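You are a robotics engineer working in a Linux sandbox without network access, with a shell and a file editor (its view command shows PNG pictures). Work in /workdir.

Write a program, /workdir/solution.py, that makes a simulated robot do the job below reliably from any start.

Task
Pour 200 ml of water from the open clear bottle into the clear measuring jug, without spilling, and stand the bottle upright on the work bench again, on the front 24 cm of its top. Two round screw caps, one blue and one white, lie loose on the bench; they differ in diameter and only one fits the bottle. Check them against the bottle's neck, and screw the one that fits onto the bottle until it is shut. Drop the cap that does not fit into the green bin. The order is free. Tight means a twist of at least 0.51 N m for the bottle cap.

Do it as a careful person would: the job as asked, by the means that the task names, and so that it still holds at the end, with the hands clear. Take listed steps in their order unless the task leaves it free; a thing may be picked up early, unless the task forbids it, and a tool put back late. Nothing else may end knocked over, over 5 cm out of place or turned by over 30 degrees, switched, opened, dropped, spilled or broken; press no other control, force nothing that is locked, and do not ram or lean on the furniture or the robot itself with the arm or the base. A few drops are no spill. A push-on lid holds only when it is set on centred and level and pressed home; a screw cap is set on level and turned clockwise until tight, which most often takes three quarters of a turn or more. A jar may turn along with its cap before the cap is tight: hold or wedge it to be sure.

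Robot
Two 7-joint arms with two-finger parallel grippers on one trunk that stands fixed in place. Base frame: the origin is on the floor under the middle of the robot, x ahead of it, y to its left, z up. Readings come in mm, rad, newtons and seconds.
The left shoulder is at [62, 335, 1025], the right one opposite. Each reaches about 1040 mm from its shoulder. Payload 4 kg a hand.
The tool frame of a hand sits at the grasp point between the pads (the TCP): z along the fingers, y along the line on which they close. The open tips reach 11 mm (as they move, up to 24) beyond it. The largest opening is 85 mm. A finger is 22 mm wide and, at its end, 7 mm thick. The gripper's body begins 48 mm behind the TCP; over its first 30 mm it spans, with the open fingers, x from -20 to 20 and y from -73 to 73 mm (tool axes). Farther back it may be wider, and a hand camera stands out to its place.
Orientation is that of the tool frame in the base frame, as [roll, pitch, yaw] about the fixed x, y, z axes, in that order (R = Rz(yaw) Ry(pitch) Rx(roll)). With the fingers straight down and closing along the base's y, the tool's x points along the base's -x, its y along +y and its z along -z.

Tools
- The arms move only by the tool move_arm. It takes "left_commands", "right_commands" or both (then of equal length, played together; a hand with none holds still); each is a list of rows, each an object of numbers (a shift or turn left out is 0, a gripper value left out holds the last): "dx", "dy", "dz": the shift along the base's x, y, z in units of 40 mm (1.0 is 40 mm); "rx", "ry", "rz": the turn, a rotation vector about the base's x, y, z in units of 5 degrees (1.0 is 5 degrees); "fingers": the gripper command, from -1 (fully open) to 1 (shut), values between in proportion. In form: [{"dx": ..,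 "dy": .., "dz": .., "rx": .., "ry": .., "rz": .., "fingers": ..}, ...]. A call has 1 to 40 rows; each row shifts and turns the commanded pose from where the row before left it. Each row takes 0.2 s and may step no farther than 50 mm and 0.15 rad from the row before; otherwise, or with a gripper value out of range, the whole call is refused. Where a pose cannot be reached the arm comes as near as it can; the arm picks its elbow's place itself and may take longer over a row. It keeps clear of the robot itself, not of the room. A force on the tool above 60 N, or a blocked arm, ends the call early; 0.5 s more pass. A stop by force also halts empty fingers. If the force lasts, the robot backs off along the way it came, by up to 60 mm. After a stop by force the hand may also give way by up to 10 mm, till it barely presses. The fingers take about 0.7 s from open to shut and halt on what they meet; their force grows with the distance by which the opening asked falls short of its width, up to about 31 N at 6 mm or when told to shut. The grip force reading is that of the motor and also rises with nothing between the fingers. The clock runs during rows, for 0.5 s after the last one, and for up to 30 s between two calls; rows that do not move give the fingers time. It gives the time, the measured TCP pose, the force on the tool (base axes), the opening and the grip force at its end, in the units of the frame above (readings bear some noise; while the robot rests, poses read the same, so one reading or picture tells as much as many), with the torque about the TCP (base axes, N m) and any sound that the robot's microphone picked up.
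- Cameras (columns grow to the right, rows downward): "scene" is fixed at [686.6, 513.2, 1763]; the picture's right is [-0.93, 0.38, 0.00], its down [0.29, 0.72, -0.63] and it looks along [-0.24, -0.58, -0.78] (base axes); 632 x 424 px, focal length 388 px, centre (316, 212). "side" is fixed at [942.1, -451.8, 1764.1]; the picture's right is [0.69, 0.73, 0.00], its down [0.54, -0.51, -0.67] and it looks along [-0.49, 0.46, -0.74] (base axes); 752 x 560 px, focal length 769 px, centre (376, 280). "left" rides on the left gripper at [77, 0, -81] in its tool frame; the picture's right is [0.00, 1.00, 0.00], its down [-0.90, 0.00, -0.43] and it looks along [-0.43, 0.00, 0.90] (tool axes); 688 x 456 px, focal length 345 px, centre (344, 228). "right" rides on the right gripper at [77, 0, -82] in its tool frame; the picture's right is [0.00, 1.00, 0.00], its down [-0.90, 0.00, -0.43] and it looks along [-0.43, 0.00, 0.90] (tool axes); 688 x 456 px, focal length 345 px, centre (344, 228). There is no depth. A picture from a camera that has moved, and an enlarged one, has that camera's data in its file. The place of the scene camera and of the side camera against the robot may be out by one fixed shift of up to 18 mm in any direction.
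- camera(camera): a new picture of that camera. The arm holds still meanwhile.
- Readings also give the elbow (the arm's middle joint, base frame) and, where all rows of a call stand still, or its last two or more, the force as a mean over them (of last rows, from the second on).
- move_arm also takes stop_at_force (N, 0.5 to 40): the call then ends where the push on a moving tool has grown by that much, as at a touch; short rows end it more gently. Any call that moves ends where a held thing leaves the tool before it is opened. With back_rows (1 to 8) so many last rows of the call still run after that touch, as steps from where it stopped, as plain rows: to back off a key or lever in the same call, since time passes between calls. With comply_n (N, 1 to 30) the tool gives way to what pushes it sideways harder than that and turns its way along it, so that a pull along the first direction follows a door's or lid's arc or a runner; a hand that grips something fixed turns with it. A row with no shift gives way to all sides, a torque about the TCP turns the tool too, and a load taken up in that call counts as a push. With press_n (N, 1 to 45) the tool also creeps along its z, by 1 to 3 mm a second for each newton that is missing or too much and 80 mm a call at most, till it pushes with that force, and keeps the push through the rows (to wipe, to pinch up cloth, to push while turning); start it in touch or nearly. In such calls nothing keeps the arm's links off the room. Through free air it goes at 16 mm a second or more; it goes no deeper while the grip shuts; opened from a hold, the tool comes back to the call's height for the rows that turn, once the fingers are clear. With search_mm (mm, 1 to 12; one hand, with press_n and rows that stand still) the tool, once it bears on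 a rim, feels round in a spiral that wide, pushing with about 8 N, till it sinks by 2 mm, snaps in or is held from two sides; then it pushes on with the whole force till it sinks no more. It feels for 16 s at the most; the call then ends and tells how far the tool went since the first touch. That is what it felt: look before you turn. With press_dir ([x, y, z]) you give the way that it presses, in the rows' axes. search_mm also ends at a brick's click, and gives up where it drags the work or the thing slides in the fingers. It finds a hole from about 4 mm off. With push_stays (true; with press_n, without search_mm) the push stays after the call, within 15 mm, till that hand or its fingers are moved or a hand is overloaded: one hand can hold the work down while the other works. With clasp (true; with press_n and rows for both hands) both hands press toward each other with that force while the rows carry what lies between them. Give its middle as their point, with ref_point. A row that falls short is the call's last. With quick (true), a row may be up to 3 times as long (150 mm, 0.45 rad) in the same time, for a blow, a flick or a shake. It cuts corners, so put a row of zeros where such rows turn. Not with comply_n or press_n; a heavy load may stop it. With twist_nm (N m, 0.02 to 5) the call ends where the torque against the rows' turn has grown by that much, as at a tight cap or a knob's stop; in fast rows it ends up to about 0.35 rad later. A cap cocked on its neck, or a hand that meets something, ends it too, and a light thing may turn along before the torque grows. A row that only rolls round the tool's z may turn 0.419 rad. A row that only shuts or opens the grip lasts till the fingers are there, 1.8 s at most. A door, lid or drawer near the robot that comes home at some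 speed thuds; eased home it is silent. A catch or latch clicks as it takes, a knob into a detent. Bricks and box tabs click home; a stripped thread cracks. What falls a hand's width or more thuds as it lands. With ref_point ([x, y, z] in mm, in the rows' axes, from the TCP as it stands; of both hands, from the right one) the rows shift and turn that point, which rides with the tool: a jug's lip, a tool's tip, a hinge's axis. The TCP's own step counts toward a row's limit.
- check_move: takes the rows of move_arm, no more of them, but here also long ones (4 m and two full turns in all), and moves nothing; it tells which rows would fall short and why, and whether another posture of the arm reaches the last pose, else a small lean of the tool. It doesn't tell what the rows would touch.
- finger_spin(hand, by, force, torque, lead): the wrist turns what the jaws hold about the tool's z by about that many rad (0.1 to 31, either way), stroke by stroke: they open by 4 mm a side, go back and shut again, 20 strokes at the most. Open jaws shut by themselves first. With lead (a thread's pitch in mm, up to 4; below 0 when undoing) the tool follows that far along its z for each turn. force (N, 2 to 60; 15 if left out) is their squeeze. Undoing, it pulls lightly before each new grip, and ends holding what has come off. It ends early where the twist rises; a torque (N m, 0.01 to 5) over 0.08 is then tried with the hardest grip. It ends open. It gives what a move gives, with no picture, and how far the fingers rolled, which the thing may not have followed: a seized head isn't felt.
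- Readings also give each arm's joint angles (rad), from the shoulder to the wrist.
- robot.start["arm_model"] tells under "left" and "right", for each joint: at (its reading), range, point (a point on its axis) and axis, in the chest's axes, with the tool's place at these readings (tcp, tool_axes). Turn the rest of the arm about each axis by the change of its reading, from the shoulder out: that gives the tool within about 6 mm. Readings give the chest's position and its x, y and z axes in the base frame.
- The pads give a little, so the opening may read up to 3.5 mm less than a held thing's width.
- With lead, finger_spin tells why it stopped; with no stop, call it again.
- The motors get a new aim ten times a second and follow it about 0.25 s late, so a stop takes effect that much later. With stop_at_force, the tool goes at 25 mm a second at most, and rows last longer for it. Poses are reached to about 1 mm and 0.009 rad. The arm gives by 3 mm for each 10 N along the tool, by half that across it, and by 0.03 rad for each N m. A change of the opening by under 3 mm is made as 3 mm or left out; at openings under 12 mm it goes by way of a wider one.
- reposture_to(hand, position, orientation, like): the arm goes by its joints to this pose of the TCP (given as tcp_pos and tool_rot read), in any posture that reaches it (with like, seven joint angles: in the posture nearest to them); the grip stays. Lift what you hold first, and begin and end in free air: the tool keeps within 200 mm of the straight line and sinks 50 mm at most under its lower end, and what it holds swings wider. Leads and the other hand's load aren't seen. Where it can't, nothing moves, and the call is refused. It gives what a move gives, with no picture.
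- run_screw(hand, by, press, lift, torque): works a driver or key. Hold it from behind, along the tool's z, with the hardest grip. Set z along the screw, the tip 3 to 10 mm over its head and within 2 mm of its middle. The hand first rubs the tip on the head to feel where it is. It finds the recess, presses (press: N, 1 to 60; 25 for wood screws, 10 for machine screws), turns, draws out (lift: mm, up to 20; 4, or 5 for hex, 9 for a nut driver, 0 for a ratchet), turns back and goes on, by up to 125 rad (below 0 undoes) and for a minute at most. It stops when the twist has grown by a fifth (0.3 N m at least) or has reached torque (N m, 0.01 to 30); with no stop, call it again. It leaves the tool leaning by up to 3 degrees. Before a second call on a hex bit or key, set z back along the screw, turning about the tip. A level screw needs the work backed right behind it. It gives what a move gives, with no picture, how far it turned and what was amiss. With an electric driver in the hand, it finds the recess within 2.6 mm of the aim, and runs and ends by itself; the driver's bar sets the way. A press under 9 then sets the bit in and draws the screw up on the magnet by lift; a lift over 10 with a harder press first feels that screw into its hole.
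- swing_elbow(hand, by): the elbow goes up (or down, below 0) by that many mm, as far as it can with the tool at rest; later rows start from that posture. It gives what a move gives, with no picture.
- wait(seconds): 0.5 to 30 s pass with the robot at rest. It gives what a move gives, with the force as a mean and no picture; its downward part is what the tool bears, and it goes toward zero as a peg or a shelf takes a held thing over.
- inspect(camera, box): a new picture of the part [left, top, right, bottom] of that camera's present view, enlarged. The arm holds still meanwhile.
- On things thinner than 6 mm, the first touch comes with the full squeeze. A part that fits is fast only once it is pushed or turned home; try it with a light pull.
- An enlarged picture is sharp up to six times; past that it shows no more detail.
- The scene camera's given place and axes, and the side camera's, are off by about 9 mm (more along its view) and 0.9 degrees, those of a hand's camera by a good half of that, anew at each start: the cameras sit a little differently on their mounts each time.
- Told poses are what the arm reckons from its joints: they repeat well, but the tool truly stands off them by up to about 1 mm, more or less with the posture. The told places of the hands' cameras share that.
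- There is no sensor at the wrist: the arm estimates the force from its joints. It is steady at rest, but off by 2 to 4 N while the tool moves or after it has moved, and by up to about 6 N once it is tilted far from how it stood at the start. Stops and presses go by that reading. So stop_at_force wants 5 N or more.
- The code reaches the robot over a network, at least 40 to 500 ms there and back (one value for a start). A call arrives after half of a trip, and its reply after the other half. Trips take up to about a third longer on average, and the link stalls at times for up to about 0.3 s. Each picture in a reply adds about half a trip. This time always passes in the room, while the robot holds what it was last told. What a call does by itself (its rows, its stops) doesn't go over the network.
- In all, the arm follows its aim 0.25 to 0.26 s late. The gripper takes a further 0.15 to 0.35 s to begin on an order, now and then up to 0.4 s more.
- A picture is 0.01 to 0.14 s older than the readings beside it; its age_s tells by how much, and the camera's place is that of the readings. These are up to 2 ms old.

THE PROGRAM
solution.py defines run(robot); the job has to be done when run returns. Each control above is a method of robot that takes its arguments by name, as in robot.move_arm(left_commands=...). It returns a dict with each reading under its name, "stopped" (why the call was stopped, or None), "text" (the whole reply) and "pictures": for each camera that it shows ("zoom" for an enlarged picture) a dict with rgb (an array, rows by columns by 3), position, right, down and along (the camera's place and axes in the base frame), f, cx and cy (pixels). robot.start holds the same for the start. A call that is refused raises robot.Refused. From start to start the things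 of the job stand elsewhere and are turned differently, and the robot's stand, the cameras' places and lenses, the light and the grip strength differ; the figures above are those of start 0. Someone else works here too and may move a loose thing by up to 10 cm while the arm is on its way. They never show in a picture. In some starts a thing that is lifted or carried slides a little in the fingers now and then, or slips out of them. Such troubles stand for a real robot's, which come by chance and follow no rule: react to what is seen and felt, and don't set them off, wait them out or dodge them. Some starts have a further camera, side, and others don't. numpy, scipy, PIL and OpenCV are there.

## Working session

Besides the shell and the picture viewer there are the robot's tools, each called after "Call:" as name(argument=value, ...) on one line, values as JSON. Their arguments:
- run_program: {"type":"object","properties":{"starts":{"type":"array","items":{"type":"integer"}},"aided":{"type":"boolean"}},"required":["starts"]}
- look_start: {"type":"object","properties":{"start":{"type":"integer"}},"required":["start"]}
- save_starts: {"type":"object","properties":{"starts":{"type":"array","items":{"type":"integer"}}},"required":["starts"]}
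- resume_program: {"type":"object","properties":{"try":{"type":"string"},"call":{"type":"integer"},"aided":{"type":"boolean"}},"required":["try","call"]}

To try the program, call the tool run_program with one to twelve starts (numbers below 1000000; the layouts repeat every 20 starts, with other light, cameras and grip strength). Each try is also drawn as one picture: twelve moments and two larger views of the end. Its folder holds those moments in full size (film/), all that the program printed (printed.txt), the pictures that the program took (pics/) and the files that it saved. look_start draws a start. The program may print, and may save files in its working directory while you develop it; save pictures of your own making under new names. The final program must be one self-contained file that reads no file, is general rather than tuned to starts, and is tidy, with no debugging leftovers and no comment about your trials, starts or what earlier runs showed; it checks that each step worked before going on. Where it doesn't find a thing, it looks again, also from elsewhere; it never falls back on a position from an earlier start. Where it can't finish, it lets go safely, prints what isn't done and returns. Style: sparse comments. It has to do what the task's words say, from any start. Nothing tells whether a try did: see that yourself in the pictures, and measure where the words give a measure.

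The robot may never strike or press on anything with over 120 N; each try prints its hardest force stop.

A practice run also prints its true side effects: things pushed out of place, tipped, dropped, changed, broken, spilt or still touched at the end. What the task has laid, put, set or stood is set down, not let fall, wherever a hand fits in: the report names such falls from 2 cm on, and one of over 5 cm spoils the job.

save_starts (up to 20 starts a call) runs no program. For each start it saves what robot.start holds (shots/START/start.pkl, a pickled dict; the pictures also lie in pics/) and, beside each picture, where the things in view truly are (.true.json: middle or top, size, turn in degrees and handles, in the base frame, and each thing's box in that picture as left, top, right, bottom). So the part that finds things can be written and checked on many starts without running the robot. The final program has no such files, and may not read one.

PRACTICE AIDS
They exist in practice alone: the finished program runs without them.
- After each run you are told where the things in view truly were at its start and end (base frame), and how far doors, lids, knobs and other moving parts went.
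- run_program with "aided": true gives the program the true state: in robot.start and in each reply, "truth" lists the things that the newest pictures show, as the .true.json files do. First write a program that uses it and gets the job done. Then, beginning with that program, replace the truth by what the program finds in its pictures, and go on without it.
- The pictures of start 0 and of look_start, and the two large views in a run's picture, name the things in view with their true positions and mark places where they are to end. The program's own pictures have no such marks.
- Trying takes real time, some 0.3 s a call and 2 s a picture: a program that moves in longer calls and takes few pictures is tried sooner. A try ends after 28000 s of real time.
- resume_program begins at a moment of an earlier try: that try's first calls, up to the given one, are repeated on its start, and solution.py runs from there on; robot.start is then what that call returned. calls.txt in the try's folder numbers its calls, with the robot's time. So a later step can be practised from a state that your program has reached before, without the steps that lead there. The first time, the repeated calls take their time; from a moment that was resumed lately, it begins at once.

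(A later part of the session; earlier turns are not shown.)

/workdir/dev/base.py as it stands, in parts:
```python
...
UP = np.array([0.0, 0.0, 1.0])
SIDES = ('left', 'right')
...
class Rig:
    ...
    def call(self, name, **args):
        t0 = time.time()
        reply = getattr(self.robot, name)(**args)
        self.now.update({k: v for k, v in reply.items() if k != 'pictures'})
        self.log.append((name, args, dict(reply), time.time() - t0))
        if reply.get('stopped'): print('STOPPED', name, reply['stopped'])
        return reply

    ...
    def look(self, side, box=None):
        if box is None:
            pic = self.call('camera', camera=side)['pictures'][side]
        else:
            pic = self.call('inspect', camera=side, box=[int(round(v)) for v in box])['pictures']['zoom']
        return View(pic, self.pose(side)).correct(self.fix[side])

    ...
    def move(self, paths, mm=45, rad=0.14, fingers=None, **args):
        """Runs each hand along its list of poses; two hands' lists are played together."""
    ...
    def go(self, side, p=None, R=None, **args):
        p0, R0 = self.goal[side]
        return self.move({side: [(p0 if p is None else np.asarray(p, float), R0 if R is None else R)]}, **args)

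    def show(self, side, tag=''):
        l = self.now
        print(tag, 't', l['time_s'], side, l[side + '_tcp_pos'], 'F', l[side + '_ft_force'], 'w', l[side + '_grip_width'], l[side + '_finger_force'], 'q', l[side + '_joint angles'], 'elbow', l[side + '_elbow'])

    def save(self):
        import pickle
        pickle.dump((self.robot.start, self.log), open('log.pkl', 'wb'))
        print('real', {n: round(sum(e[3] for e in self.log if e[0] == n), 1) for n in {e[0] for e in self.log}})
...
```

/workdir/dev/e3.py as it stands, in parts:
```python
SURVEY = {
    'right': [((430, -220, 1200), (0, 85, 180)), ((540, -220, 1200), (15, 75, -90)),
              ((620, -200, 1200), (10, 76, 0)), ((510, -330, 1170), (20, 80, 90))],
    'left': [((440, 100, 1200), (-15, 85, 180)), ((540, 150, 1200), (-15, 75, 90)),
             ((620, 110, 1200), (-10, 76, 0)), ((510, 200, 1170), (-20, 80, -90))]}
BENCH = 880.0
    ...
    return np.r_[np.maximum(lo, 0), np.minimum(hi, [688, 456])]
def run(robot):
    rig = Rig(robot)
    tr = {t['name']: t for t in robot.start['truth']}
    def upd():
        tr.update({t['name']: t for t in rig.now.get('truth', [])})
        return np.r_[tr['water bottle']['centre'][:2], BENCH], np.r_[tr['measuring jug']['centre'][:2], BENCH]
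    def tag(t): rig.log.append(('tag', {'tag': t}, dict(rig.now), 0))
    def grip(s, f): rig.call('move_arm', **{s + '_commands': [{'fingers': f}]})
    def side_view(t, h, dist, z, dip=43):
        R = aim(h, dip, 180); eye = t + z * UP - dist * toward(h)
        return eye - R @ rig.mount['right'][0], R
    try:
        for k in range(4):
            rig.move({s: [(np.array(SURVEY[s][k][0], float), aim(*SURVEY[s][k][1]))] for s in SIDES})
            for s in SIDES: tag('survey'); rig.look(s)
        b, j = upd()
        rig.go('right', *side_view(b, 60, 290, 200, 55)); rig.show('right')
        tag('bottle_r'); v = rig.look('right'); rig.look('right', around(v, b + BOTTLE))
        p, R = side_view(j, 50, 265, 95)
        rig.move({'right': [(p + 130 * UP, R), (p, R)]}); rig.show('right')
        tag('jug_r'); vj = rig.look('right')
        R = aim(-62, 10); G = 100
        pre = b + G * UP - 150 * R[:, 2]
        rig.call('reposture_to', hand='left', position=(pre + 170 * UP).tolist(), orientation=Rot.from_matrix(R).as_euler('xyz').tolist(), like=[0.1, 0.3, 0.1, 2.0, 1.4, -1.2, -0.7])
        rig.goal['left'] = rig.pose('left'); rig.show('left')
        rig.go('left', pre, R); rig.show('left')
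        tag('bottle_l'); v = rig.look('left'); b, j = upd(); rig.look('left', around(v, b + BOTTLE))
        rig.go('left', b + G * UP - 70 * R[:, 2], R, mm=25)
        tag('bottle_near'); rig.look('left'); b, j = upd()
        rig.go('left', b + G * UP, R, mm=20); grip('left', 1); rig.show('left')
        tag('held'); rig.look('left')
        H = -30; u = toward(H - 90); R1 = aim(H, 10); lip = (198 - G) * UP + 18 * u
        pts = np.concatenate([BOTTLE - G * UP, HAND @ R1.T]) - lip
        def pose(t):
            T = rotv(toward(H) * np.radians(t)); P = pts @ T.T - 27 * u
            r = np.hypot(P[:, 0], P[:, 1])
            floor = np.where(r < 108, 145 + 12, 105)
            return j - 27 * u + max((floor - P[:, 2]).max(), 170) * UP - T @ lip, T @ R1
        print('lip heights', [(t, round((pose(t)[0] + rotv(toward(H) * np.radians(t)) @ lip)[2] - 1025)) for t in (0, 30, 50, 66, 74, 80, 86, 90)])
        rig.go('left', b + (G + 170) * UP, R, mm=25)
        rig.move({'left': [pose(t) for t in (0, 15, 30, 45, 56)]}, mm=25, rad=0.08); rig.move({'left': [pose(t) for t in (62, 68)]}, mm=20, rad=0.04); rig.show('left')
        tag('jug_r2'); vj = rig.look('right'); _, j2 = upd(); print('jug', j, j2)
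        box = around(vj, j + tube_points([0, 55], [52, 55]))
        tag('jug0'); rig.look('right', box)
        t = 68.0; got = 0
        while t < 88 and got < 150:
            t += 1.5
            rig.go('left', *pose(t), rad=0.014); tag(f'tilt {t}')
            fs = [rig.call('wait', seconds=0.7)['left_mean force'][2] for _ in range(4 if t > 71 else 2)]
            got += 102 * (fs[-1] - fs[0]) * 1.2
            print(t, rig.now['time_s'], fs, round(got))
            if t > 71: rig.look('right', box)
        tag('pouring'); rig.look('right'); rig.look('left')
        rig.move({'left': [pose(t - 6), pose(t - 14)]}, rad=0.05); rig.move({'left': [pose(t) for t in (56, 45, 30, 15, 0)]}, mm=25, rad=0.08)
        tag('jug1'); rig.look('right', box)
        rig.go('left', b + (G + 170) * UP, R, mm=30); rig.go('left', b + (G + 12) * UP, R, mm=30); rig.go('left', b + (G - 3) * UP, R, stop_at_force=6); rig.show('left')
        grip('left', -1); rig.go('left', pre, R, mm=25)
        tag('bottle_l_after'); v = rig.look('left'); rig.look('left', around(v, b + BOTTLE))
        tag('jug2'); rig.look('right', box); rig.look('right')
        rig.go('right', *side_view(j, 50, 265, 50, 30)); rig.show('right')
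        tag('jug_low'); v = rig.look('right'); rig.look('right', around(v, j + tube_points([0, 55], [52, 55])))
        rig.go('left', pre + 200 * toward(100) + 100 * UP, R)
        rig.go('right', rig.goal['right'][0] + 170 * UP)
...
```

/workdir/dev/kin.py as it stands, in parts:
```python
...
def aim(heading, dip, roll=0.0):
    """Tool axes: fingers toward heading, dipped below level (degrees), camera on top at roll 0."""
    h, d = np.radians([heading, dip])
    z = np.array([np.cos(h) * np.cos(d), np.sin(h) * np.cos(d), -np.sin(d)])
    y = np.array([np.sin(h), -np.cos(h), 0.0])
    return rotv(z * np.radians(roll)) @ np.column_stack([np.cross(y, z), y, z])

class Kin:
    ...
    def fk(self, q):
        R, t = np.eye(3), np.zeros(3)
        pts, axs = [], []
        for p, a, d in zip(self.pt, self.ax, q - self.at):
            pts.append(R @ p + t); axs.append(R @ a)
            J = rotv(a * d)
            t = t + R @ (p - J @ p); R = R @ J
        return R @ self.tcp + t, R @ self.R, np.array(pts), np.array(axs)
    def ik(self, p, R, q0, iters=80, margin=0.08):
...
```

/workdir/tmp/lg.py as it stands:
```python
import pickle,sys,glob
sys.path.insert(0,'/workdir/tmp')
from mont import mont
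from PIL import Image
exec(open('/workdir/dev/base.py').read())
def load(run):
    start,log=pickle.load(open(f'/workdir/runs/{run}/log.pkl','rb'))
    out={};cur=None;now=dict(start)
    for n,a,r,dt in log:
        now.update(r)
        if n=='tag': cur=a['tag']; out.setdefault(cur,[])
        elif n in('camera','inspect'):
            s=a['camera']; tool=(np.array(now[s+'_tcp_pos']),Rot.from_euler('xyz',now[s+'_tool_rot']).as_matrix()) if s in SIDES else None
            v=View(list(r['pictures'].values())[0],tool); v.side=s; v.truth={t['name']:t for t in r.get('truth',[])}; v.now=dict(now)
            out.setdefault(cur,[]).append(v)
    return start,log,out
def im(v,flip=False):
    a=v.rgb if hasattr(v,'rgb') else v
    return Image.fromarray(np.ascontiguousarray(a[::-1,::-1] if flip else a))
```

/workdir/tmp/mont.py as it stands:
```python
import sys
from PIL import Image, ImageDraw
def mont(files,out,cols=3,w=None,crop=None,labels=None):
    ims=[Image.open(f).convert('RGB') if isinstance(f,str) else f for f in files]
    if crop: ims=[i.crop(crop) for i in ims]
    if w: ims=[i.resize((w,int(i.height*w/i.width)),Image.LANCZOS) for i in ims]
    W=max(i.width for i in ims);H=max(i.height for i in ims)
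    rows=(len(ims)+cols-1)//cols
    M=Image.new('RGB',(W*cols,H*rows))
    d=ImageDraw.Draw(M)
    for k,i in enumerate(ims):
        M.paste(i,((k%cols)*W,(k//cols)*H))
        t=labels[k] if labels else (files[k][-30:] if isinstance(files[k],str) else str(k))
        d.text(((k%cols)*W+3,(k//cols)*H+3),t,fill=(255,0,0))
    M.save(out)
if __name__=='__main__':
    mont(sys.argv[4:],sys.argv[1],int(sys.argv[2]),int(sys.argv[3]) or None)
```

View /workdir/tmp/m1.png

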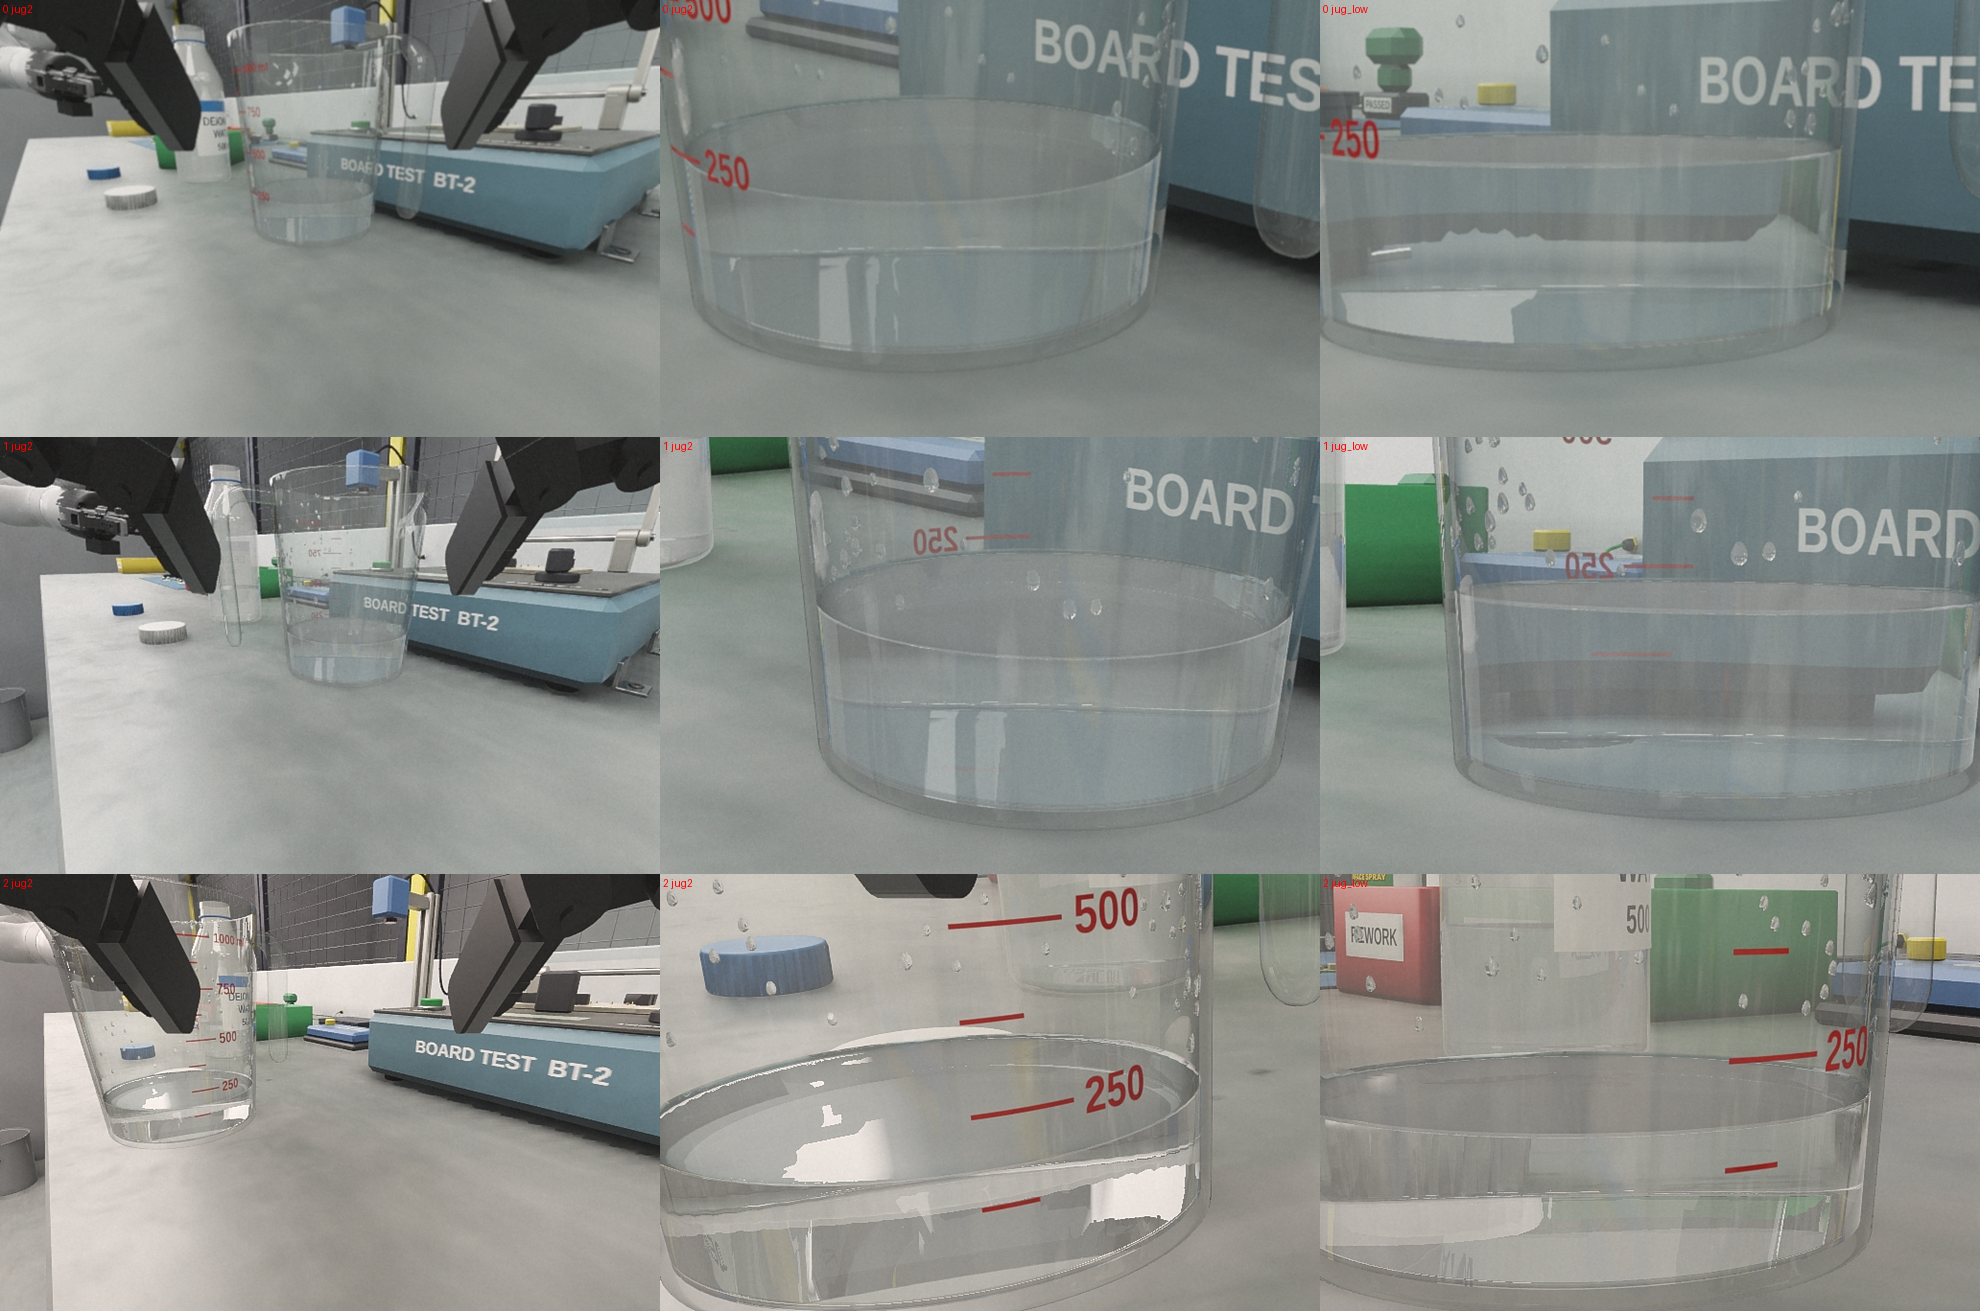

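View /workdir/tmp/m2.png

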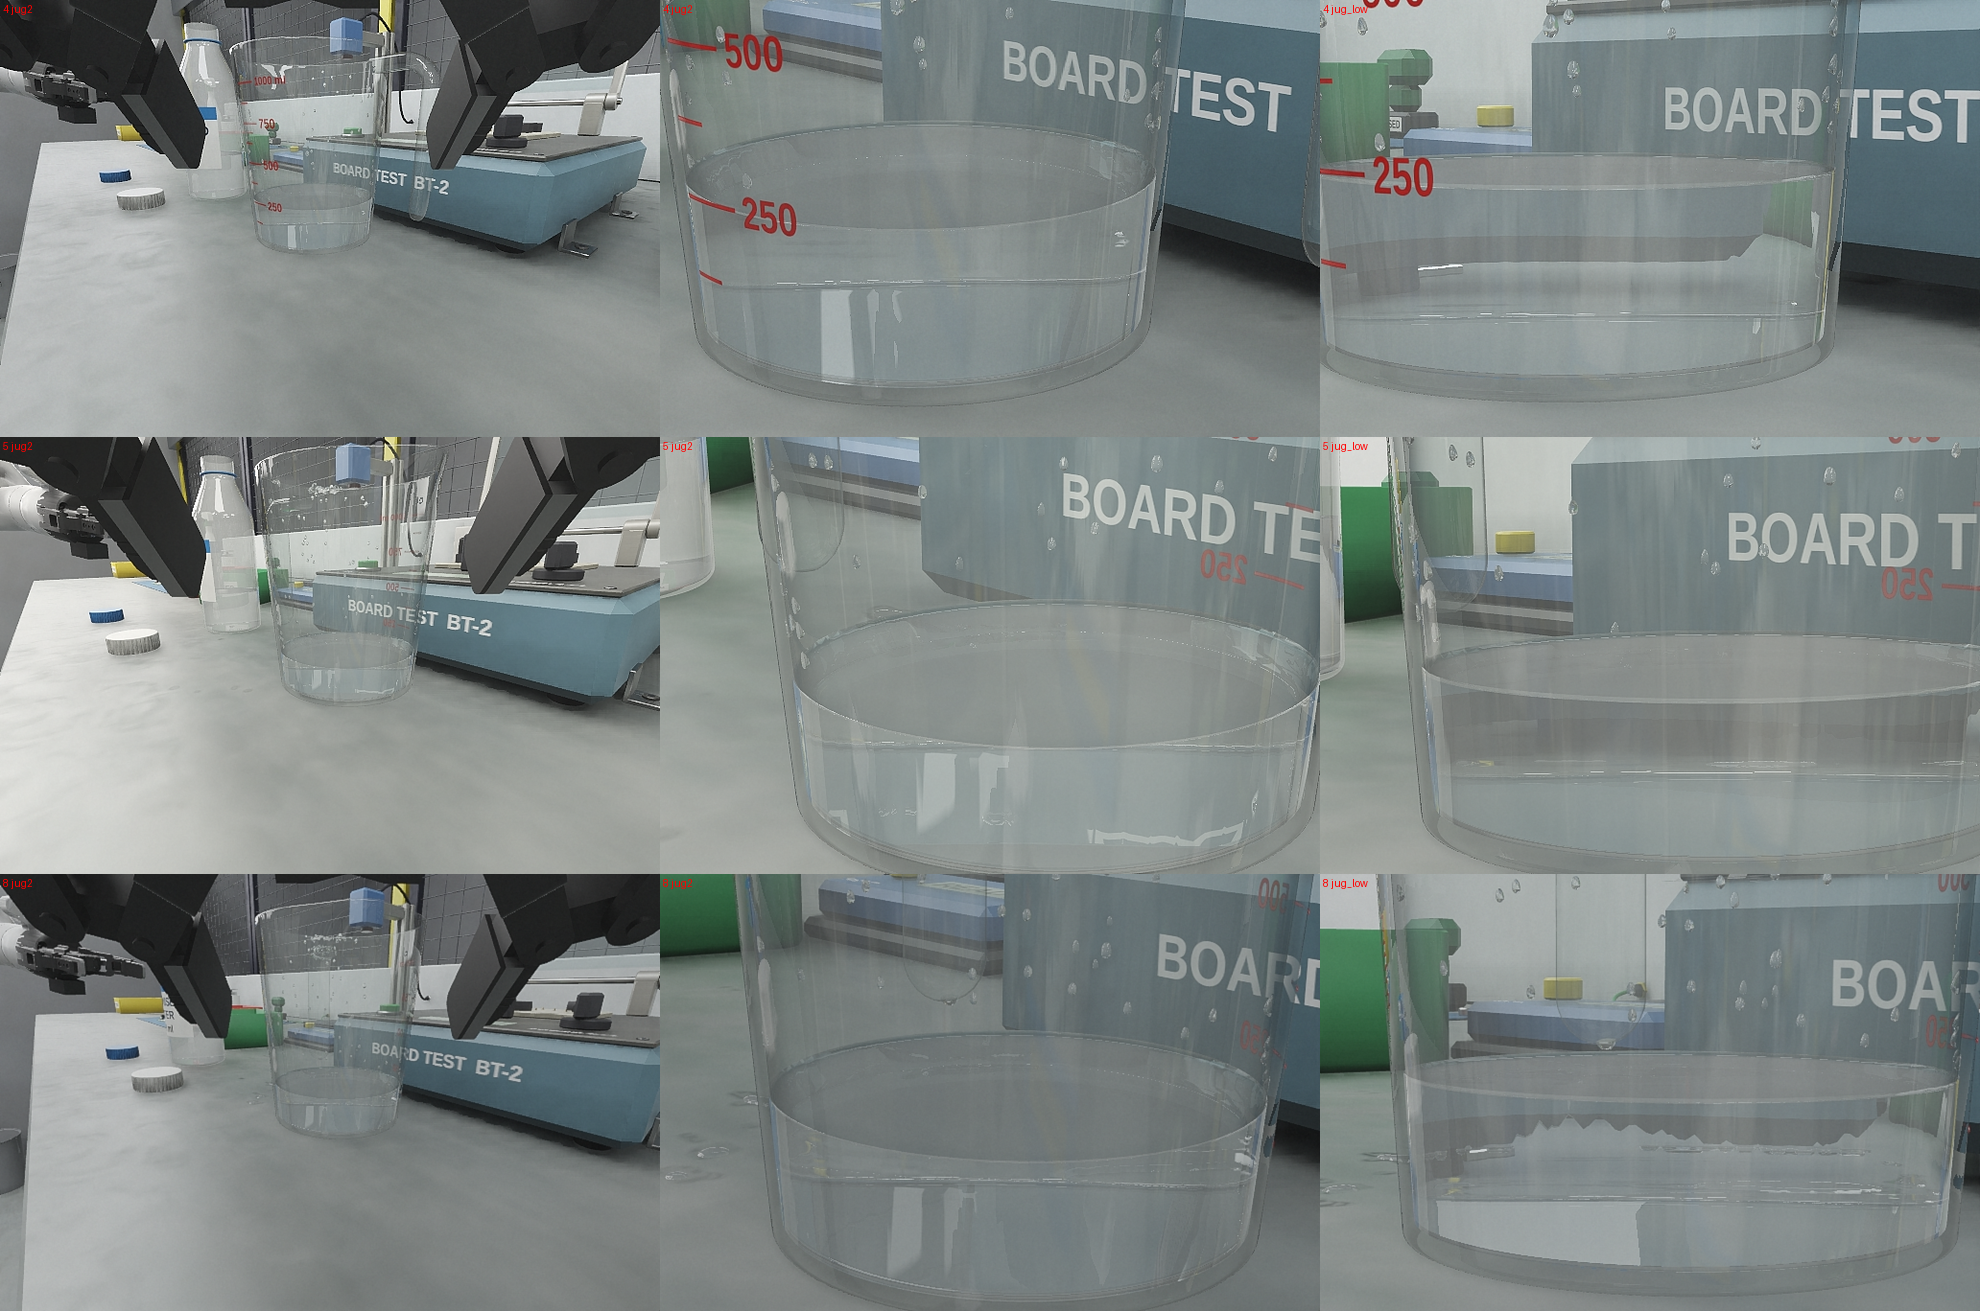

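```bash
cd /workdir && python -c "
exec(open('tmp/lg.py').read())
I=[];L=[]
s,l,o=load(f'005_start4')
for t in o:
    if t in('jug0','jug1') or t.startswith('tilt') and o[t] and float(t[5:])>75:
        I.append(im(o[t][0],1));L.append(t)
I+= [im(o['pouring'][0],1),im(o['pouring'][1])];L+=['r','l']
mont(I[:12],'tmp/m1.png',3,660,labels=L)
"; grep -E '^[0-9]{2}\.[05] ' runs/005_start4/printed.txt
```

```text
69.5 46.6 [-2.56, -2.56] 0
71.0 50.3 [-2.21, -2.21] 0
72.5 56.8 [-2.97, -2.96, -2.95, -2.93] 5
74.0 63.4 [-2.56, -2.56, -2.57, -2.58] 2
75.5 70.0 [-3.45, -3.43, -3.43, -3.44] 4
77.0 76.6 [-4.06, -4.02, -4.0, -3.98] 13
78.5 83.3 [-2.62, -2.54, -2.51, -2.48] 31
80.0 89.9 [-1.88, -1.78, -1.72, -1.68] 55
81.5 96.5 [-0.91, -0.84, -0.78, -0.74] 76
83.0 103.2 [-0.01, 0.07, 0.12, 0.16] 97
84.5 109.8 [-0.14, -0.04, 0.03, 0.09] 125
86.0 116.4 [-0.53, -0.47, -0.44, -0.39] 142
87.5 123.1 [-0.31, -0.23, -0.16, -0.12] 165
```

View /workdir/tmp/m1.png

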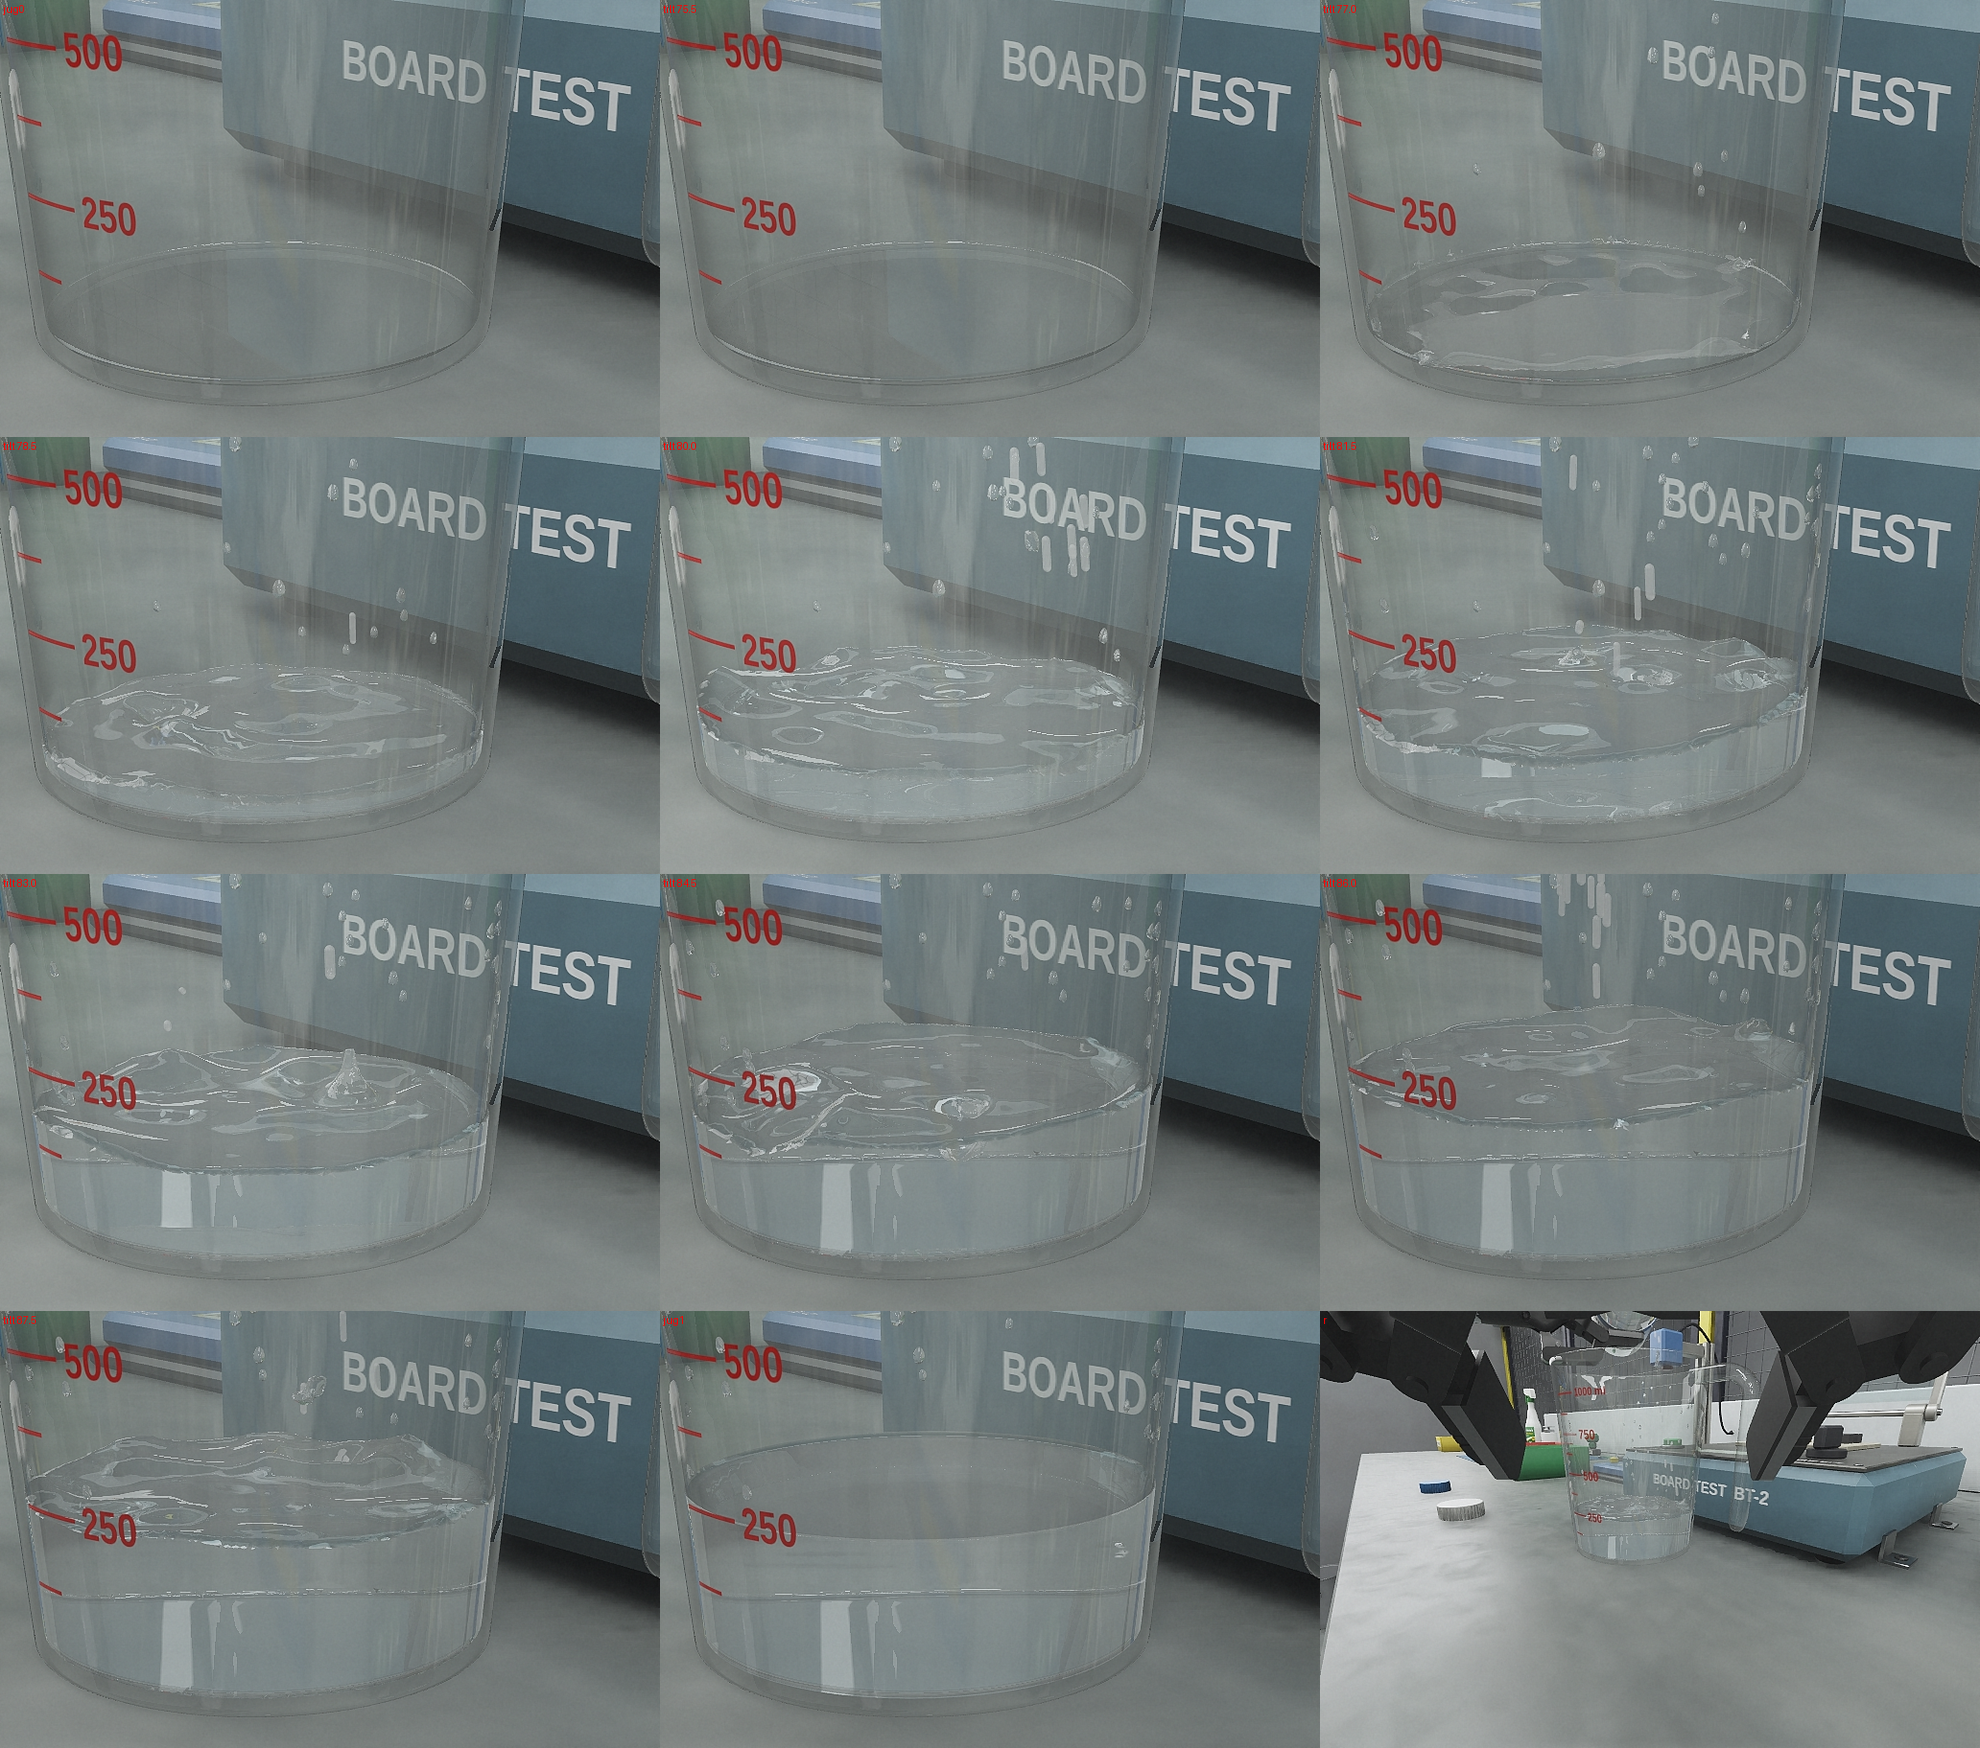

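```bash
cd /workdir && cat > tmp/k4.py <<'E'
import sys,pickle; sys.path.insert(0,'dev')
from kin import *
np.set_printoptions(precision=2,suppress=True,linewidth=200)
s=pickle.load(open('shots/0/start.pkl','rb'))
K={sd:Kin(s,sd) for sd in('left','right')}
k=K['left']; print(k.lo,k.hi); print(k.fk(k.at)[2], k.tcp)
q0=np.array(s['left_joint angles'])
for z in (904,1086,1140):
    print('left vertical z',z,' x=400..720')
    for y in range(320,-321,-40):
        row=''
        for x in range(400,721,40):
            q=q0.copy(); q[6]=0
            q,ok=k.ik(np.array([x,y,z]),aim(0,90,0),q,iters=150)
            row+=f' {q[5]:5.2f}' if ok else '    - '
        print(f'{y:5d}',row)
for roll in (0,90,-90,180):
    q=q0.copy(); q[6]=2.57-np.radians(180-roll%360 if roll>=0 else 270)
    print(roll,k.ik(np.array([520,20,1086]),aim(0,90,roll),q,iters=150))
k=K['right']; print(k.lo,k.hi)
rng=np.random.default_rng(0)
for h in (30,60,80):
  seen=[]
  for i in range(40):
    q,ok=k.ik(np.array([520,20,965]),aim(h,12),rng.uniform(k.lo,k.hi)*[.4,.5,.3,1,1,1,1],iters=150)
    if ok and abs(q[2])<1 and q[3]>0 and not any(np.abs(q-a).max()<.7 for a in seen): seen.append(q); print(h,q,k.fk(q)[2][3].round())
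E
python tmp/k4.py; grep -h -E "right|left" runs/005_start0/printed.txt | cut -c1-260 | head -20
```

```text
[-3.05 -2.2  -3.05  0.03 -3.05 -2.04 -3.05] [3.05 2.2  3.05 2.53 3.05 2.04 3.05]
[[  60.03  329.98  896.3 ]
 [  62.53  334.78 1024.7 ]
 [  83.83  330.87 1234.1 ]
 [  98.73  316.06 1443.5 ]
 [ 261.08  203.9  1510.8 ]
 [ 345.26  149.46 1545.1 ]
 [ 345.06  149.36 1377.6 ]] [ 344.86  149.46 1235.6 ]
left vertical z 904  x=400..720
  320   0.81  0.85  0.91  0.96  1.03  1.11  1.19  1.29  1.43
  280   0.81  0.86  0.91  0.97  1.03  1.11  1.20  1.30  1.43
  240   0.82  0.87  0.92  0.97  1.04  1.12  1.21  1.31  1.45
  200   0.83  0.88  0.93  0.99  1.06  1.13  1.22  1.33  1.48
  160   0.85  0.90  0.95  1.01  1.08  1.16  1.25  1.36  1.52
  120   0.88  0.92  0.98  1.04  1.11  1.19  1.28  1.40  1.58
   80   0.91  0.95  1.01  1.07  1.14  1.22  1.32  1.46  1.69
   40   0.94  0.99  1.04  1.11  1.18  1.27  1.38  1.53    - 
    0   0.98  1.03  1.09  1.16  1.23  1.33  1.45  1.66    - 
  -40   1.03  1.08  1.14  1.21  1.30  1.40  1.55    -     - 
  -80   1.09  1.14  1.20  1.28  1.37  1.50    -     -     - 
 -120   1.15  1.21  1.28  1.36  1.48  1.66    -     -     - 
 -160   1.23  1.29  1.37  1.47  1.64    -     -     -     - 
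 -200   1.32  1.39  1.49  1.65    -     -     -     -     - 
 -240   1.44  1.54  1.72    -     -     -     -     -     - 
 -280   1.63    -     -     -     -     -     -     -     - 
 -320     -     -     -     -     -     -     -     -     - 
left vertical z 1086  x=400..720
  320   1.41  1.43  1.46  1.50  1.55  1.62  1.72  1.90    - 
  280   1.42  1.43  1.46  1.50  1.55  1.63  1.73  1.91    - 
  240   1.42  1.43  1.46  1.51  1.56  1.64  1.74  1.94    - 
  200   1.42  1.44  1.47  1.52  1.58  1.66  1.77    -     - 
  160   1.43  1.45  1.49  1.53  1.60  1.68  1.81    -     - 
  120   1.44  1.47  1.51  1.56  1.63  1.72  1.87    -     - 
   80   1.46  1.49  1.53  1.59  1.66  1.77    -     -     - 
   40   1.48  1.52  1.57  1.63  1.72  1.85    -     -     - 
    0   1.51  1.55  1.61  1.68  1.79    -     -     -     - 
  -40   1.55  1.60  1.66  1.75  1.90    -     -     -     - 
  -80   1.61  1.66  1.74  1.87    -     -     -     -     - 
 -120   1.68  1.75  1.86    -     -     -     -     -     - 
 -160   1.78  1.89    -     -     -     -     -     -     - 
 -200     -     -     -     -     -     -     -     -     - 
 -240     -     -     -     -     -     -     -     -     - 
 -280     -     -     -     -     -     -     -     -     - 
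 -320     -     -     -     -     -     -     -     -     - 
left vertical z 1140  x=400..720
  320   1.59  1.60  1.63  1.67  1.73  1.82  1.96    -     - 
  280   1.59  1.60  1.63  1.67  1.73  1.82    -     -     - 
  240   1.59  1.61  1.64  1.68  1.74  1.84    -     -     - 
  200   1.59  1.61  1.65  1.69  1.76  1.86    -     -     - 
  160   1.60  1.62  1.66  1.71  1.78  1.90    -     -     - 
  120   1.61  1.64  1.68  1.74  1.82  1.95    -     -     - 
   80   1.63  1.66  1.71  1.77  1.87    -     -     -     - 
   40   1.65  1.69  1.75  1.82  1.94    -     -     -     - 
    0   1.69  1.73  1.80  1.89    -     -     -     -     - 
  -40   1.73  1.79  1.87    -     -     -     -     -     - 
  -80   1.80  1.87    -     -     -     -     -     -     - 
 -120   1.89    -     -     -     -     -     -     -     - 
 -160     -     -     -     -     -     -     -     -     - 
 -200     -     -     -     -     -     -     -     -     - 
 -240     -     -     -     -     -     -     -     -     - 
 -280     -     -     -     -     -     -     -     -     - 
 -320     -     -     -     -     -     -     -     -     - 
0 (array([ 0.54,  0.62, -0.11,  0.87,  0.06,  1.65, -0.63]), True)
90 (array([ 0.54,  0.62, -0.11,  0.87,  0.06,  1.65,  0.95]), True)
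-90 (array([ 0.54,  0.62, -0.11,  0.87,  0.06,  1.65, -2.2 ]), True)
180 (array([ 0.54,  0.62, -0.11,  0.87,  0.06,  1.65,  2.52]), True)
[-3.05 -2.2  -3.05  0.03 -3.05 -2.04 -3.05] [3.05 2.2  3.05 2.53 3.05 2.04 3.05]
30 [ 0.38  0.81 -0.56  2.4   2.82  1.46 -2.75] [ 344. -225. 1317.]
30 [ 0.29  0.86 -0.69  2.39 -0.32 -1.5   0.49] [ 366. -247. 1301.]
30 [1.03 0.73 0.33 2.42 2.94 1.29 2.93] [ 209.  -92. 1337.]
30 [ 0.82  0.71  0.05  2.41 -0.25 -1.33 -0.03] [ 250. -132. 1344.]
60 [-0.35  1.   -0.92  2.26 -2.59  0.8  -2.58] [ 386. -457. 1258.]
60 [ 0.89  0.91  0.89  2.3   0.77 -1.73 -0.57] [ 277.  -75. 1279.]
60 [-0.3   0.95 -0.84  2.26  0.6  -0.84  0.46] [ 381. -439. 1274.]
60 [ 0.38  0.72  0.14  2.29 -2.34  1.33  2.97] [ 321. -232. 1340.]
60 [ 0.41  0.72  0.18  2.29  0.81 -1.35 -0.19] [ 319. -225. 1339.]
80 [-0.06  0.81 -0.27  1.98  1.42 -1.09 -0.34] [ 363. -355. 1316.]
80 [ 0.17  0.78  0.07  1.99 -1.79  1.31  2.76] [ 354. -284. 1322.]
80 [-0.42  1.01 -0.85  1.97 -1.57  0.63  2.86] [ 380. -482. 1252.]
80 [ 0.67  0.94  0.83  2.01  1.15 -1.84 -0.56] [ 334. -123. 1268.]
 t 14.7 right [499.5, -156.8, 1058.1] F [-0.2, 0.9, 0.3] w 85.2 0.0 q [0.719, 0.18, 0.792, 1.862, -0.82, 1.007, -1.642] elbow [124.9, -282.9, 1438.1]
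 t 17.6 right [488.8, -395.8, 976.2] F [2.6, 2.0, 0.1] w 85.2 0.1 q [-0.045, 0.494, 0.918, 2.037, -1.206, 1.424, -0.703] elbow [264.1, -347.0, 1392.9]
 t 27.2 left [519.6, 129.4, 1175.6] F [0.6, 1.0, 1.7] w 85.2 0.0 q [-0.075, 0.206, 0.168, 2.086, 1.513, -1.29, -0.871] elbow [147.1, 342.0, 1436.0]
 t 28.8 left [519.5, 129.6, 1006.2] F [0.7, 0.1, 1.2] w 85.2 0.1 q [-0.105, 0.632, 0.152, 2.272, 1.339, -1.426, -0.262] elbow [306.9, 361.2, 1364.1]
 t 34.0 left [588.7, -1.5, 981.0] F [0.8, 0.4, 1.6] w 69.1 30.6 q [0.176, 0.754, 0.026, 2.056, 0.998, -1.22, -0.291] elbow [343.9, 284.9, 1331.9]
 t 43.7 left [648.1, -171.2, 1102.7] F [1.3, 0.3, -2.4] w 69.1 30.6 q [1.571, 1.016, 1.206, 1.684, -0.283, -0.398, 0.515] elbow [68.9, -31.1, 1242.0]
STOPPED move_arm stopped in row 1 (left hand): the force on the tool changed by as much as was asked; the commanded pose now lies on the row's line, as far along as the tool got
OFF left [ 0.2 -1.  -3.9] [0. 0. 0.]
 t 130.3 left [588.8, -0.0, 980.9] F [0.9, 1.8, 1.5] w 69.1 30.6 q [0.035, 0.766, -0.168, 2.049, 1.016, -1.114, -0.218] elbow [351.1, 325.0, 1328.9]
 t 135.4 right [486.5, -398.1, 956.3] F [0.2, 1.2, 0.1] w 85.2 0.1 q [-0.272, 0.658, 0.791, 2.103, -1.344, 1.613, -0.414] elbow [309.1, -407.0, 1355.0]
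```

```bash
cd /workdir && python - <<'E'
src=open('dev/e3.py').read()
head=src[:src.index('def run(robot)')]
open('dev/e4.py','w').write(head+'''
def run(robot):
    rig = Rig(robot)
    tr = {t['name']: t for t in robot.start['truth']}
    def at(n):
        tr.update({t['name']: t for t in rig.now.get('truth', [])})
        return np.r_[tr[n]['centre'][:2], BENCH]
    def tag(t): rig.log.append(('tag', {'tag': t}, dict(rig.now), 0))
    def grip(s, f): rig.call('move_arm', **{s + '_commands': [{'fingers': f}]})
    def rest(): return rig.call('wait', seconds=0.5)
    def shot(t, s): rest(); tag(t); return rig.look(s)
    def repost(s, p, R, like):
        rig.call('reposture_to', hand=s, position=p.tolist(), orientation=Rot.from_matrix(R).as_euler('xyz').tolist(), like=like)
        rig.goal[s] = rig.pose(s); rig.go(s, p, R); rig.show(s, 'repost')
    def pick(n, R):
        c = at(n)
        rig.go('left', np.r_[c[:2], 1130], R); rig.go('left', c + 130 * UP); shot('over ' + n, 'left'); c = at(n)
        rig.go('left', c + 60 * UP, mm=25); shot('near ' + n, 'left'); c = at(n)
        rig.go('left', c + 25.5 * UP, mm=15); shot('at ' + n, 'left'); grip('left', 1); rig.show('left', 'gripped'); shot('gripped ' + n, 'left')
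        rig.go('left', c + 130 * UP, mm=25); shot('lifted ' + n, 'left')
    try:
        for k in range(4):
            rig.move({s: [(np.array(SURVEY[s][k][0], float), aim(*SURVEY[s][k][1]))] for s in SIDES}); rest()
            for s in SIDES: tag('survey'); rig.look(s)
        R = aim(90, 35, 180); eye = np.array([420, -230, 1200.])
        rig.move({'right': [(eye - R @ rig.mount['right'][0], R)], 'left': [(np.array([420, 150, 1080.]), aim(0, 90, -90))]})
        shot('hand', 'right'); rig.go('left', R=aim(0, 90, 0)); shot('hand', 'right')
        rig.go('right', np.array([430, -300, 1200.]))
        pick('canister cap', aim(0, 90, 90) if at('water bottle')[0] < 575 else aim(0, 90, 0))
        t = at('passed bin'); Rb = aim((tr['passed bin']['yaw'] + 180) % 180 - 90, 90, 0)
        rig.go('left', np.r_[rig.goal['left'][0][:2], 1120], mm=30); rig.go('left', np.r_[t[:2], 1080], Rb); shot('over bin', 'left')
        rig.go('left', t + 42 * UP, mm=25); rig.show('left', 'in bin'); grip('left', -0.45); rig.go('left', t + 140 * UP, mm=30); grip('left', -1); shot('dropped', 'left')
        rig.go('left', np.array([480, 220, 1150.]), aim(0, 90, 0))
        b = at('water bottle'); R = aim(35, 15); G = 85
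        pre = b + G * UP - 130 * R[:, 2]
        repost('right', pre + 200 * UP, R, [0.4, 0.4, -0.3, 2.2, -0.1, -1.3, 0.1])
        rig.go('right', pre, R, mm=30); shot('bottle_r', 'right'); b = at('water bottle')
        rig.go('right', b + G * UP, mm=20); grip('right', 1); rig.show('right', 'holds'); shot('held_r', 'right')
        S = np.r_[at('bottle cap')[:2] + [30, -130], BENCH]
        rig.move({'right': [(b + (G + 10) * UP, R), (S + (G + 10) * UP, R), (S + G * UP, R)]}, mm=10); rest(); grip('right', -1); grip('right', 1); rig.show('right', 'holds')
        pick('bottle cap', aim(-90, 90, 180))
        rig.go('left', np.r_[rig.goal['left'][0][:2], 1125], mm=30); rig.go('left', np.r_[S[:2], 1125], aim(0, 90, 180), mm=30)
        shot('over neck', 'left'); shot('over neck', 'right'); S = at('water bottle'); print(tr['water bottle'], tr['bottle cap'])
        rig.go('left', np.r_[S[:2], 1108], mm=10); shot('near neck', 'left')
        r = rig.go('left', np.r_[S[:2], 1085], mm=3, stop_at_force=8); rig.show('left', 'touch'); shot('touch', 'left'); print(at('bottle cap'), tr['bottle cap'])
        r = rig.call('move_arm', left_commands=[{}] * 3, press_n=8); print(r['text'][:200]); rig.show('left', 'pressed')
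        for k in range(3):
            r = rig.call('finger_spin', hand='left', by=9, force=25, torque=0.7, lead=3); print(r['text'])
            shot('spun', 'left'); shot('spun', 'right'); at('bottle cap'); print(tr['bottle cap'], tr['water bottle'])
            if k: break
        rig.goal['left'] = rig.pose('left'); grip('left', -1); rig.go('left', rig.goal['left'][0] + 50 * UP); grip('right', -1); shot('end', 'left')
        rig.go('right', rig.goal['right'][0] - 130 * R[:, 2]); shot('end', 'right')
    finally:
        rig.save()
''')
E
cat dev/base.py dev/e4.py > solution.py
```

```text
(no output)
```

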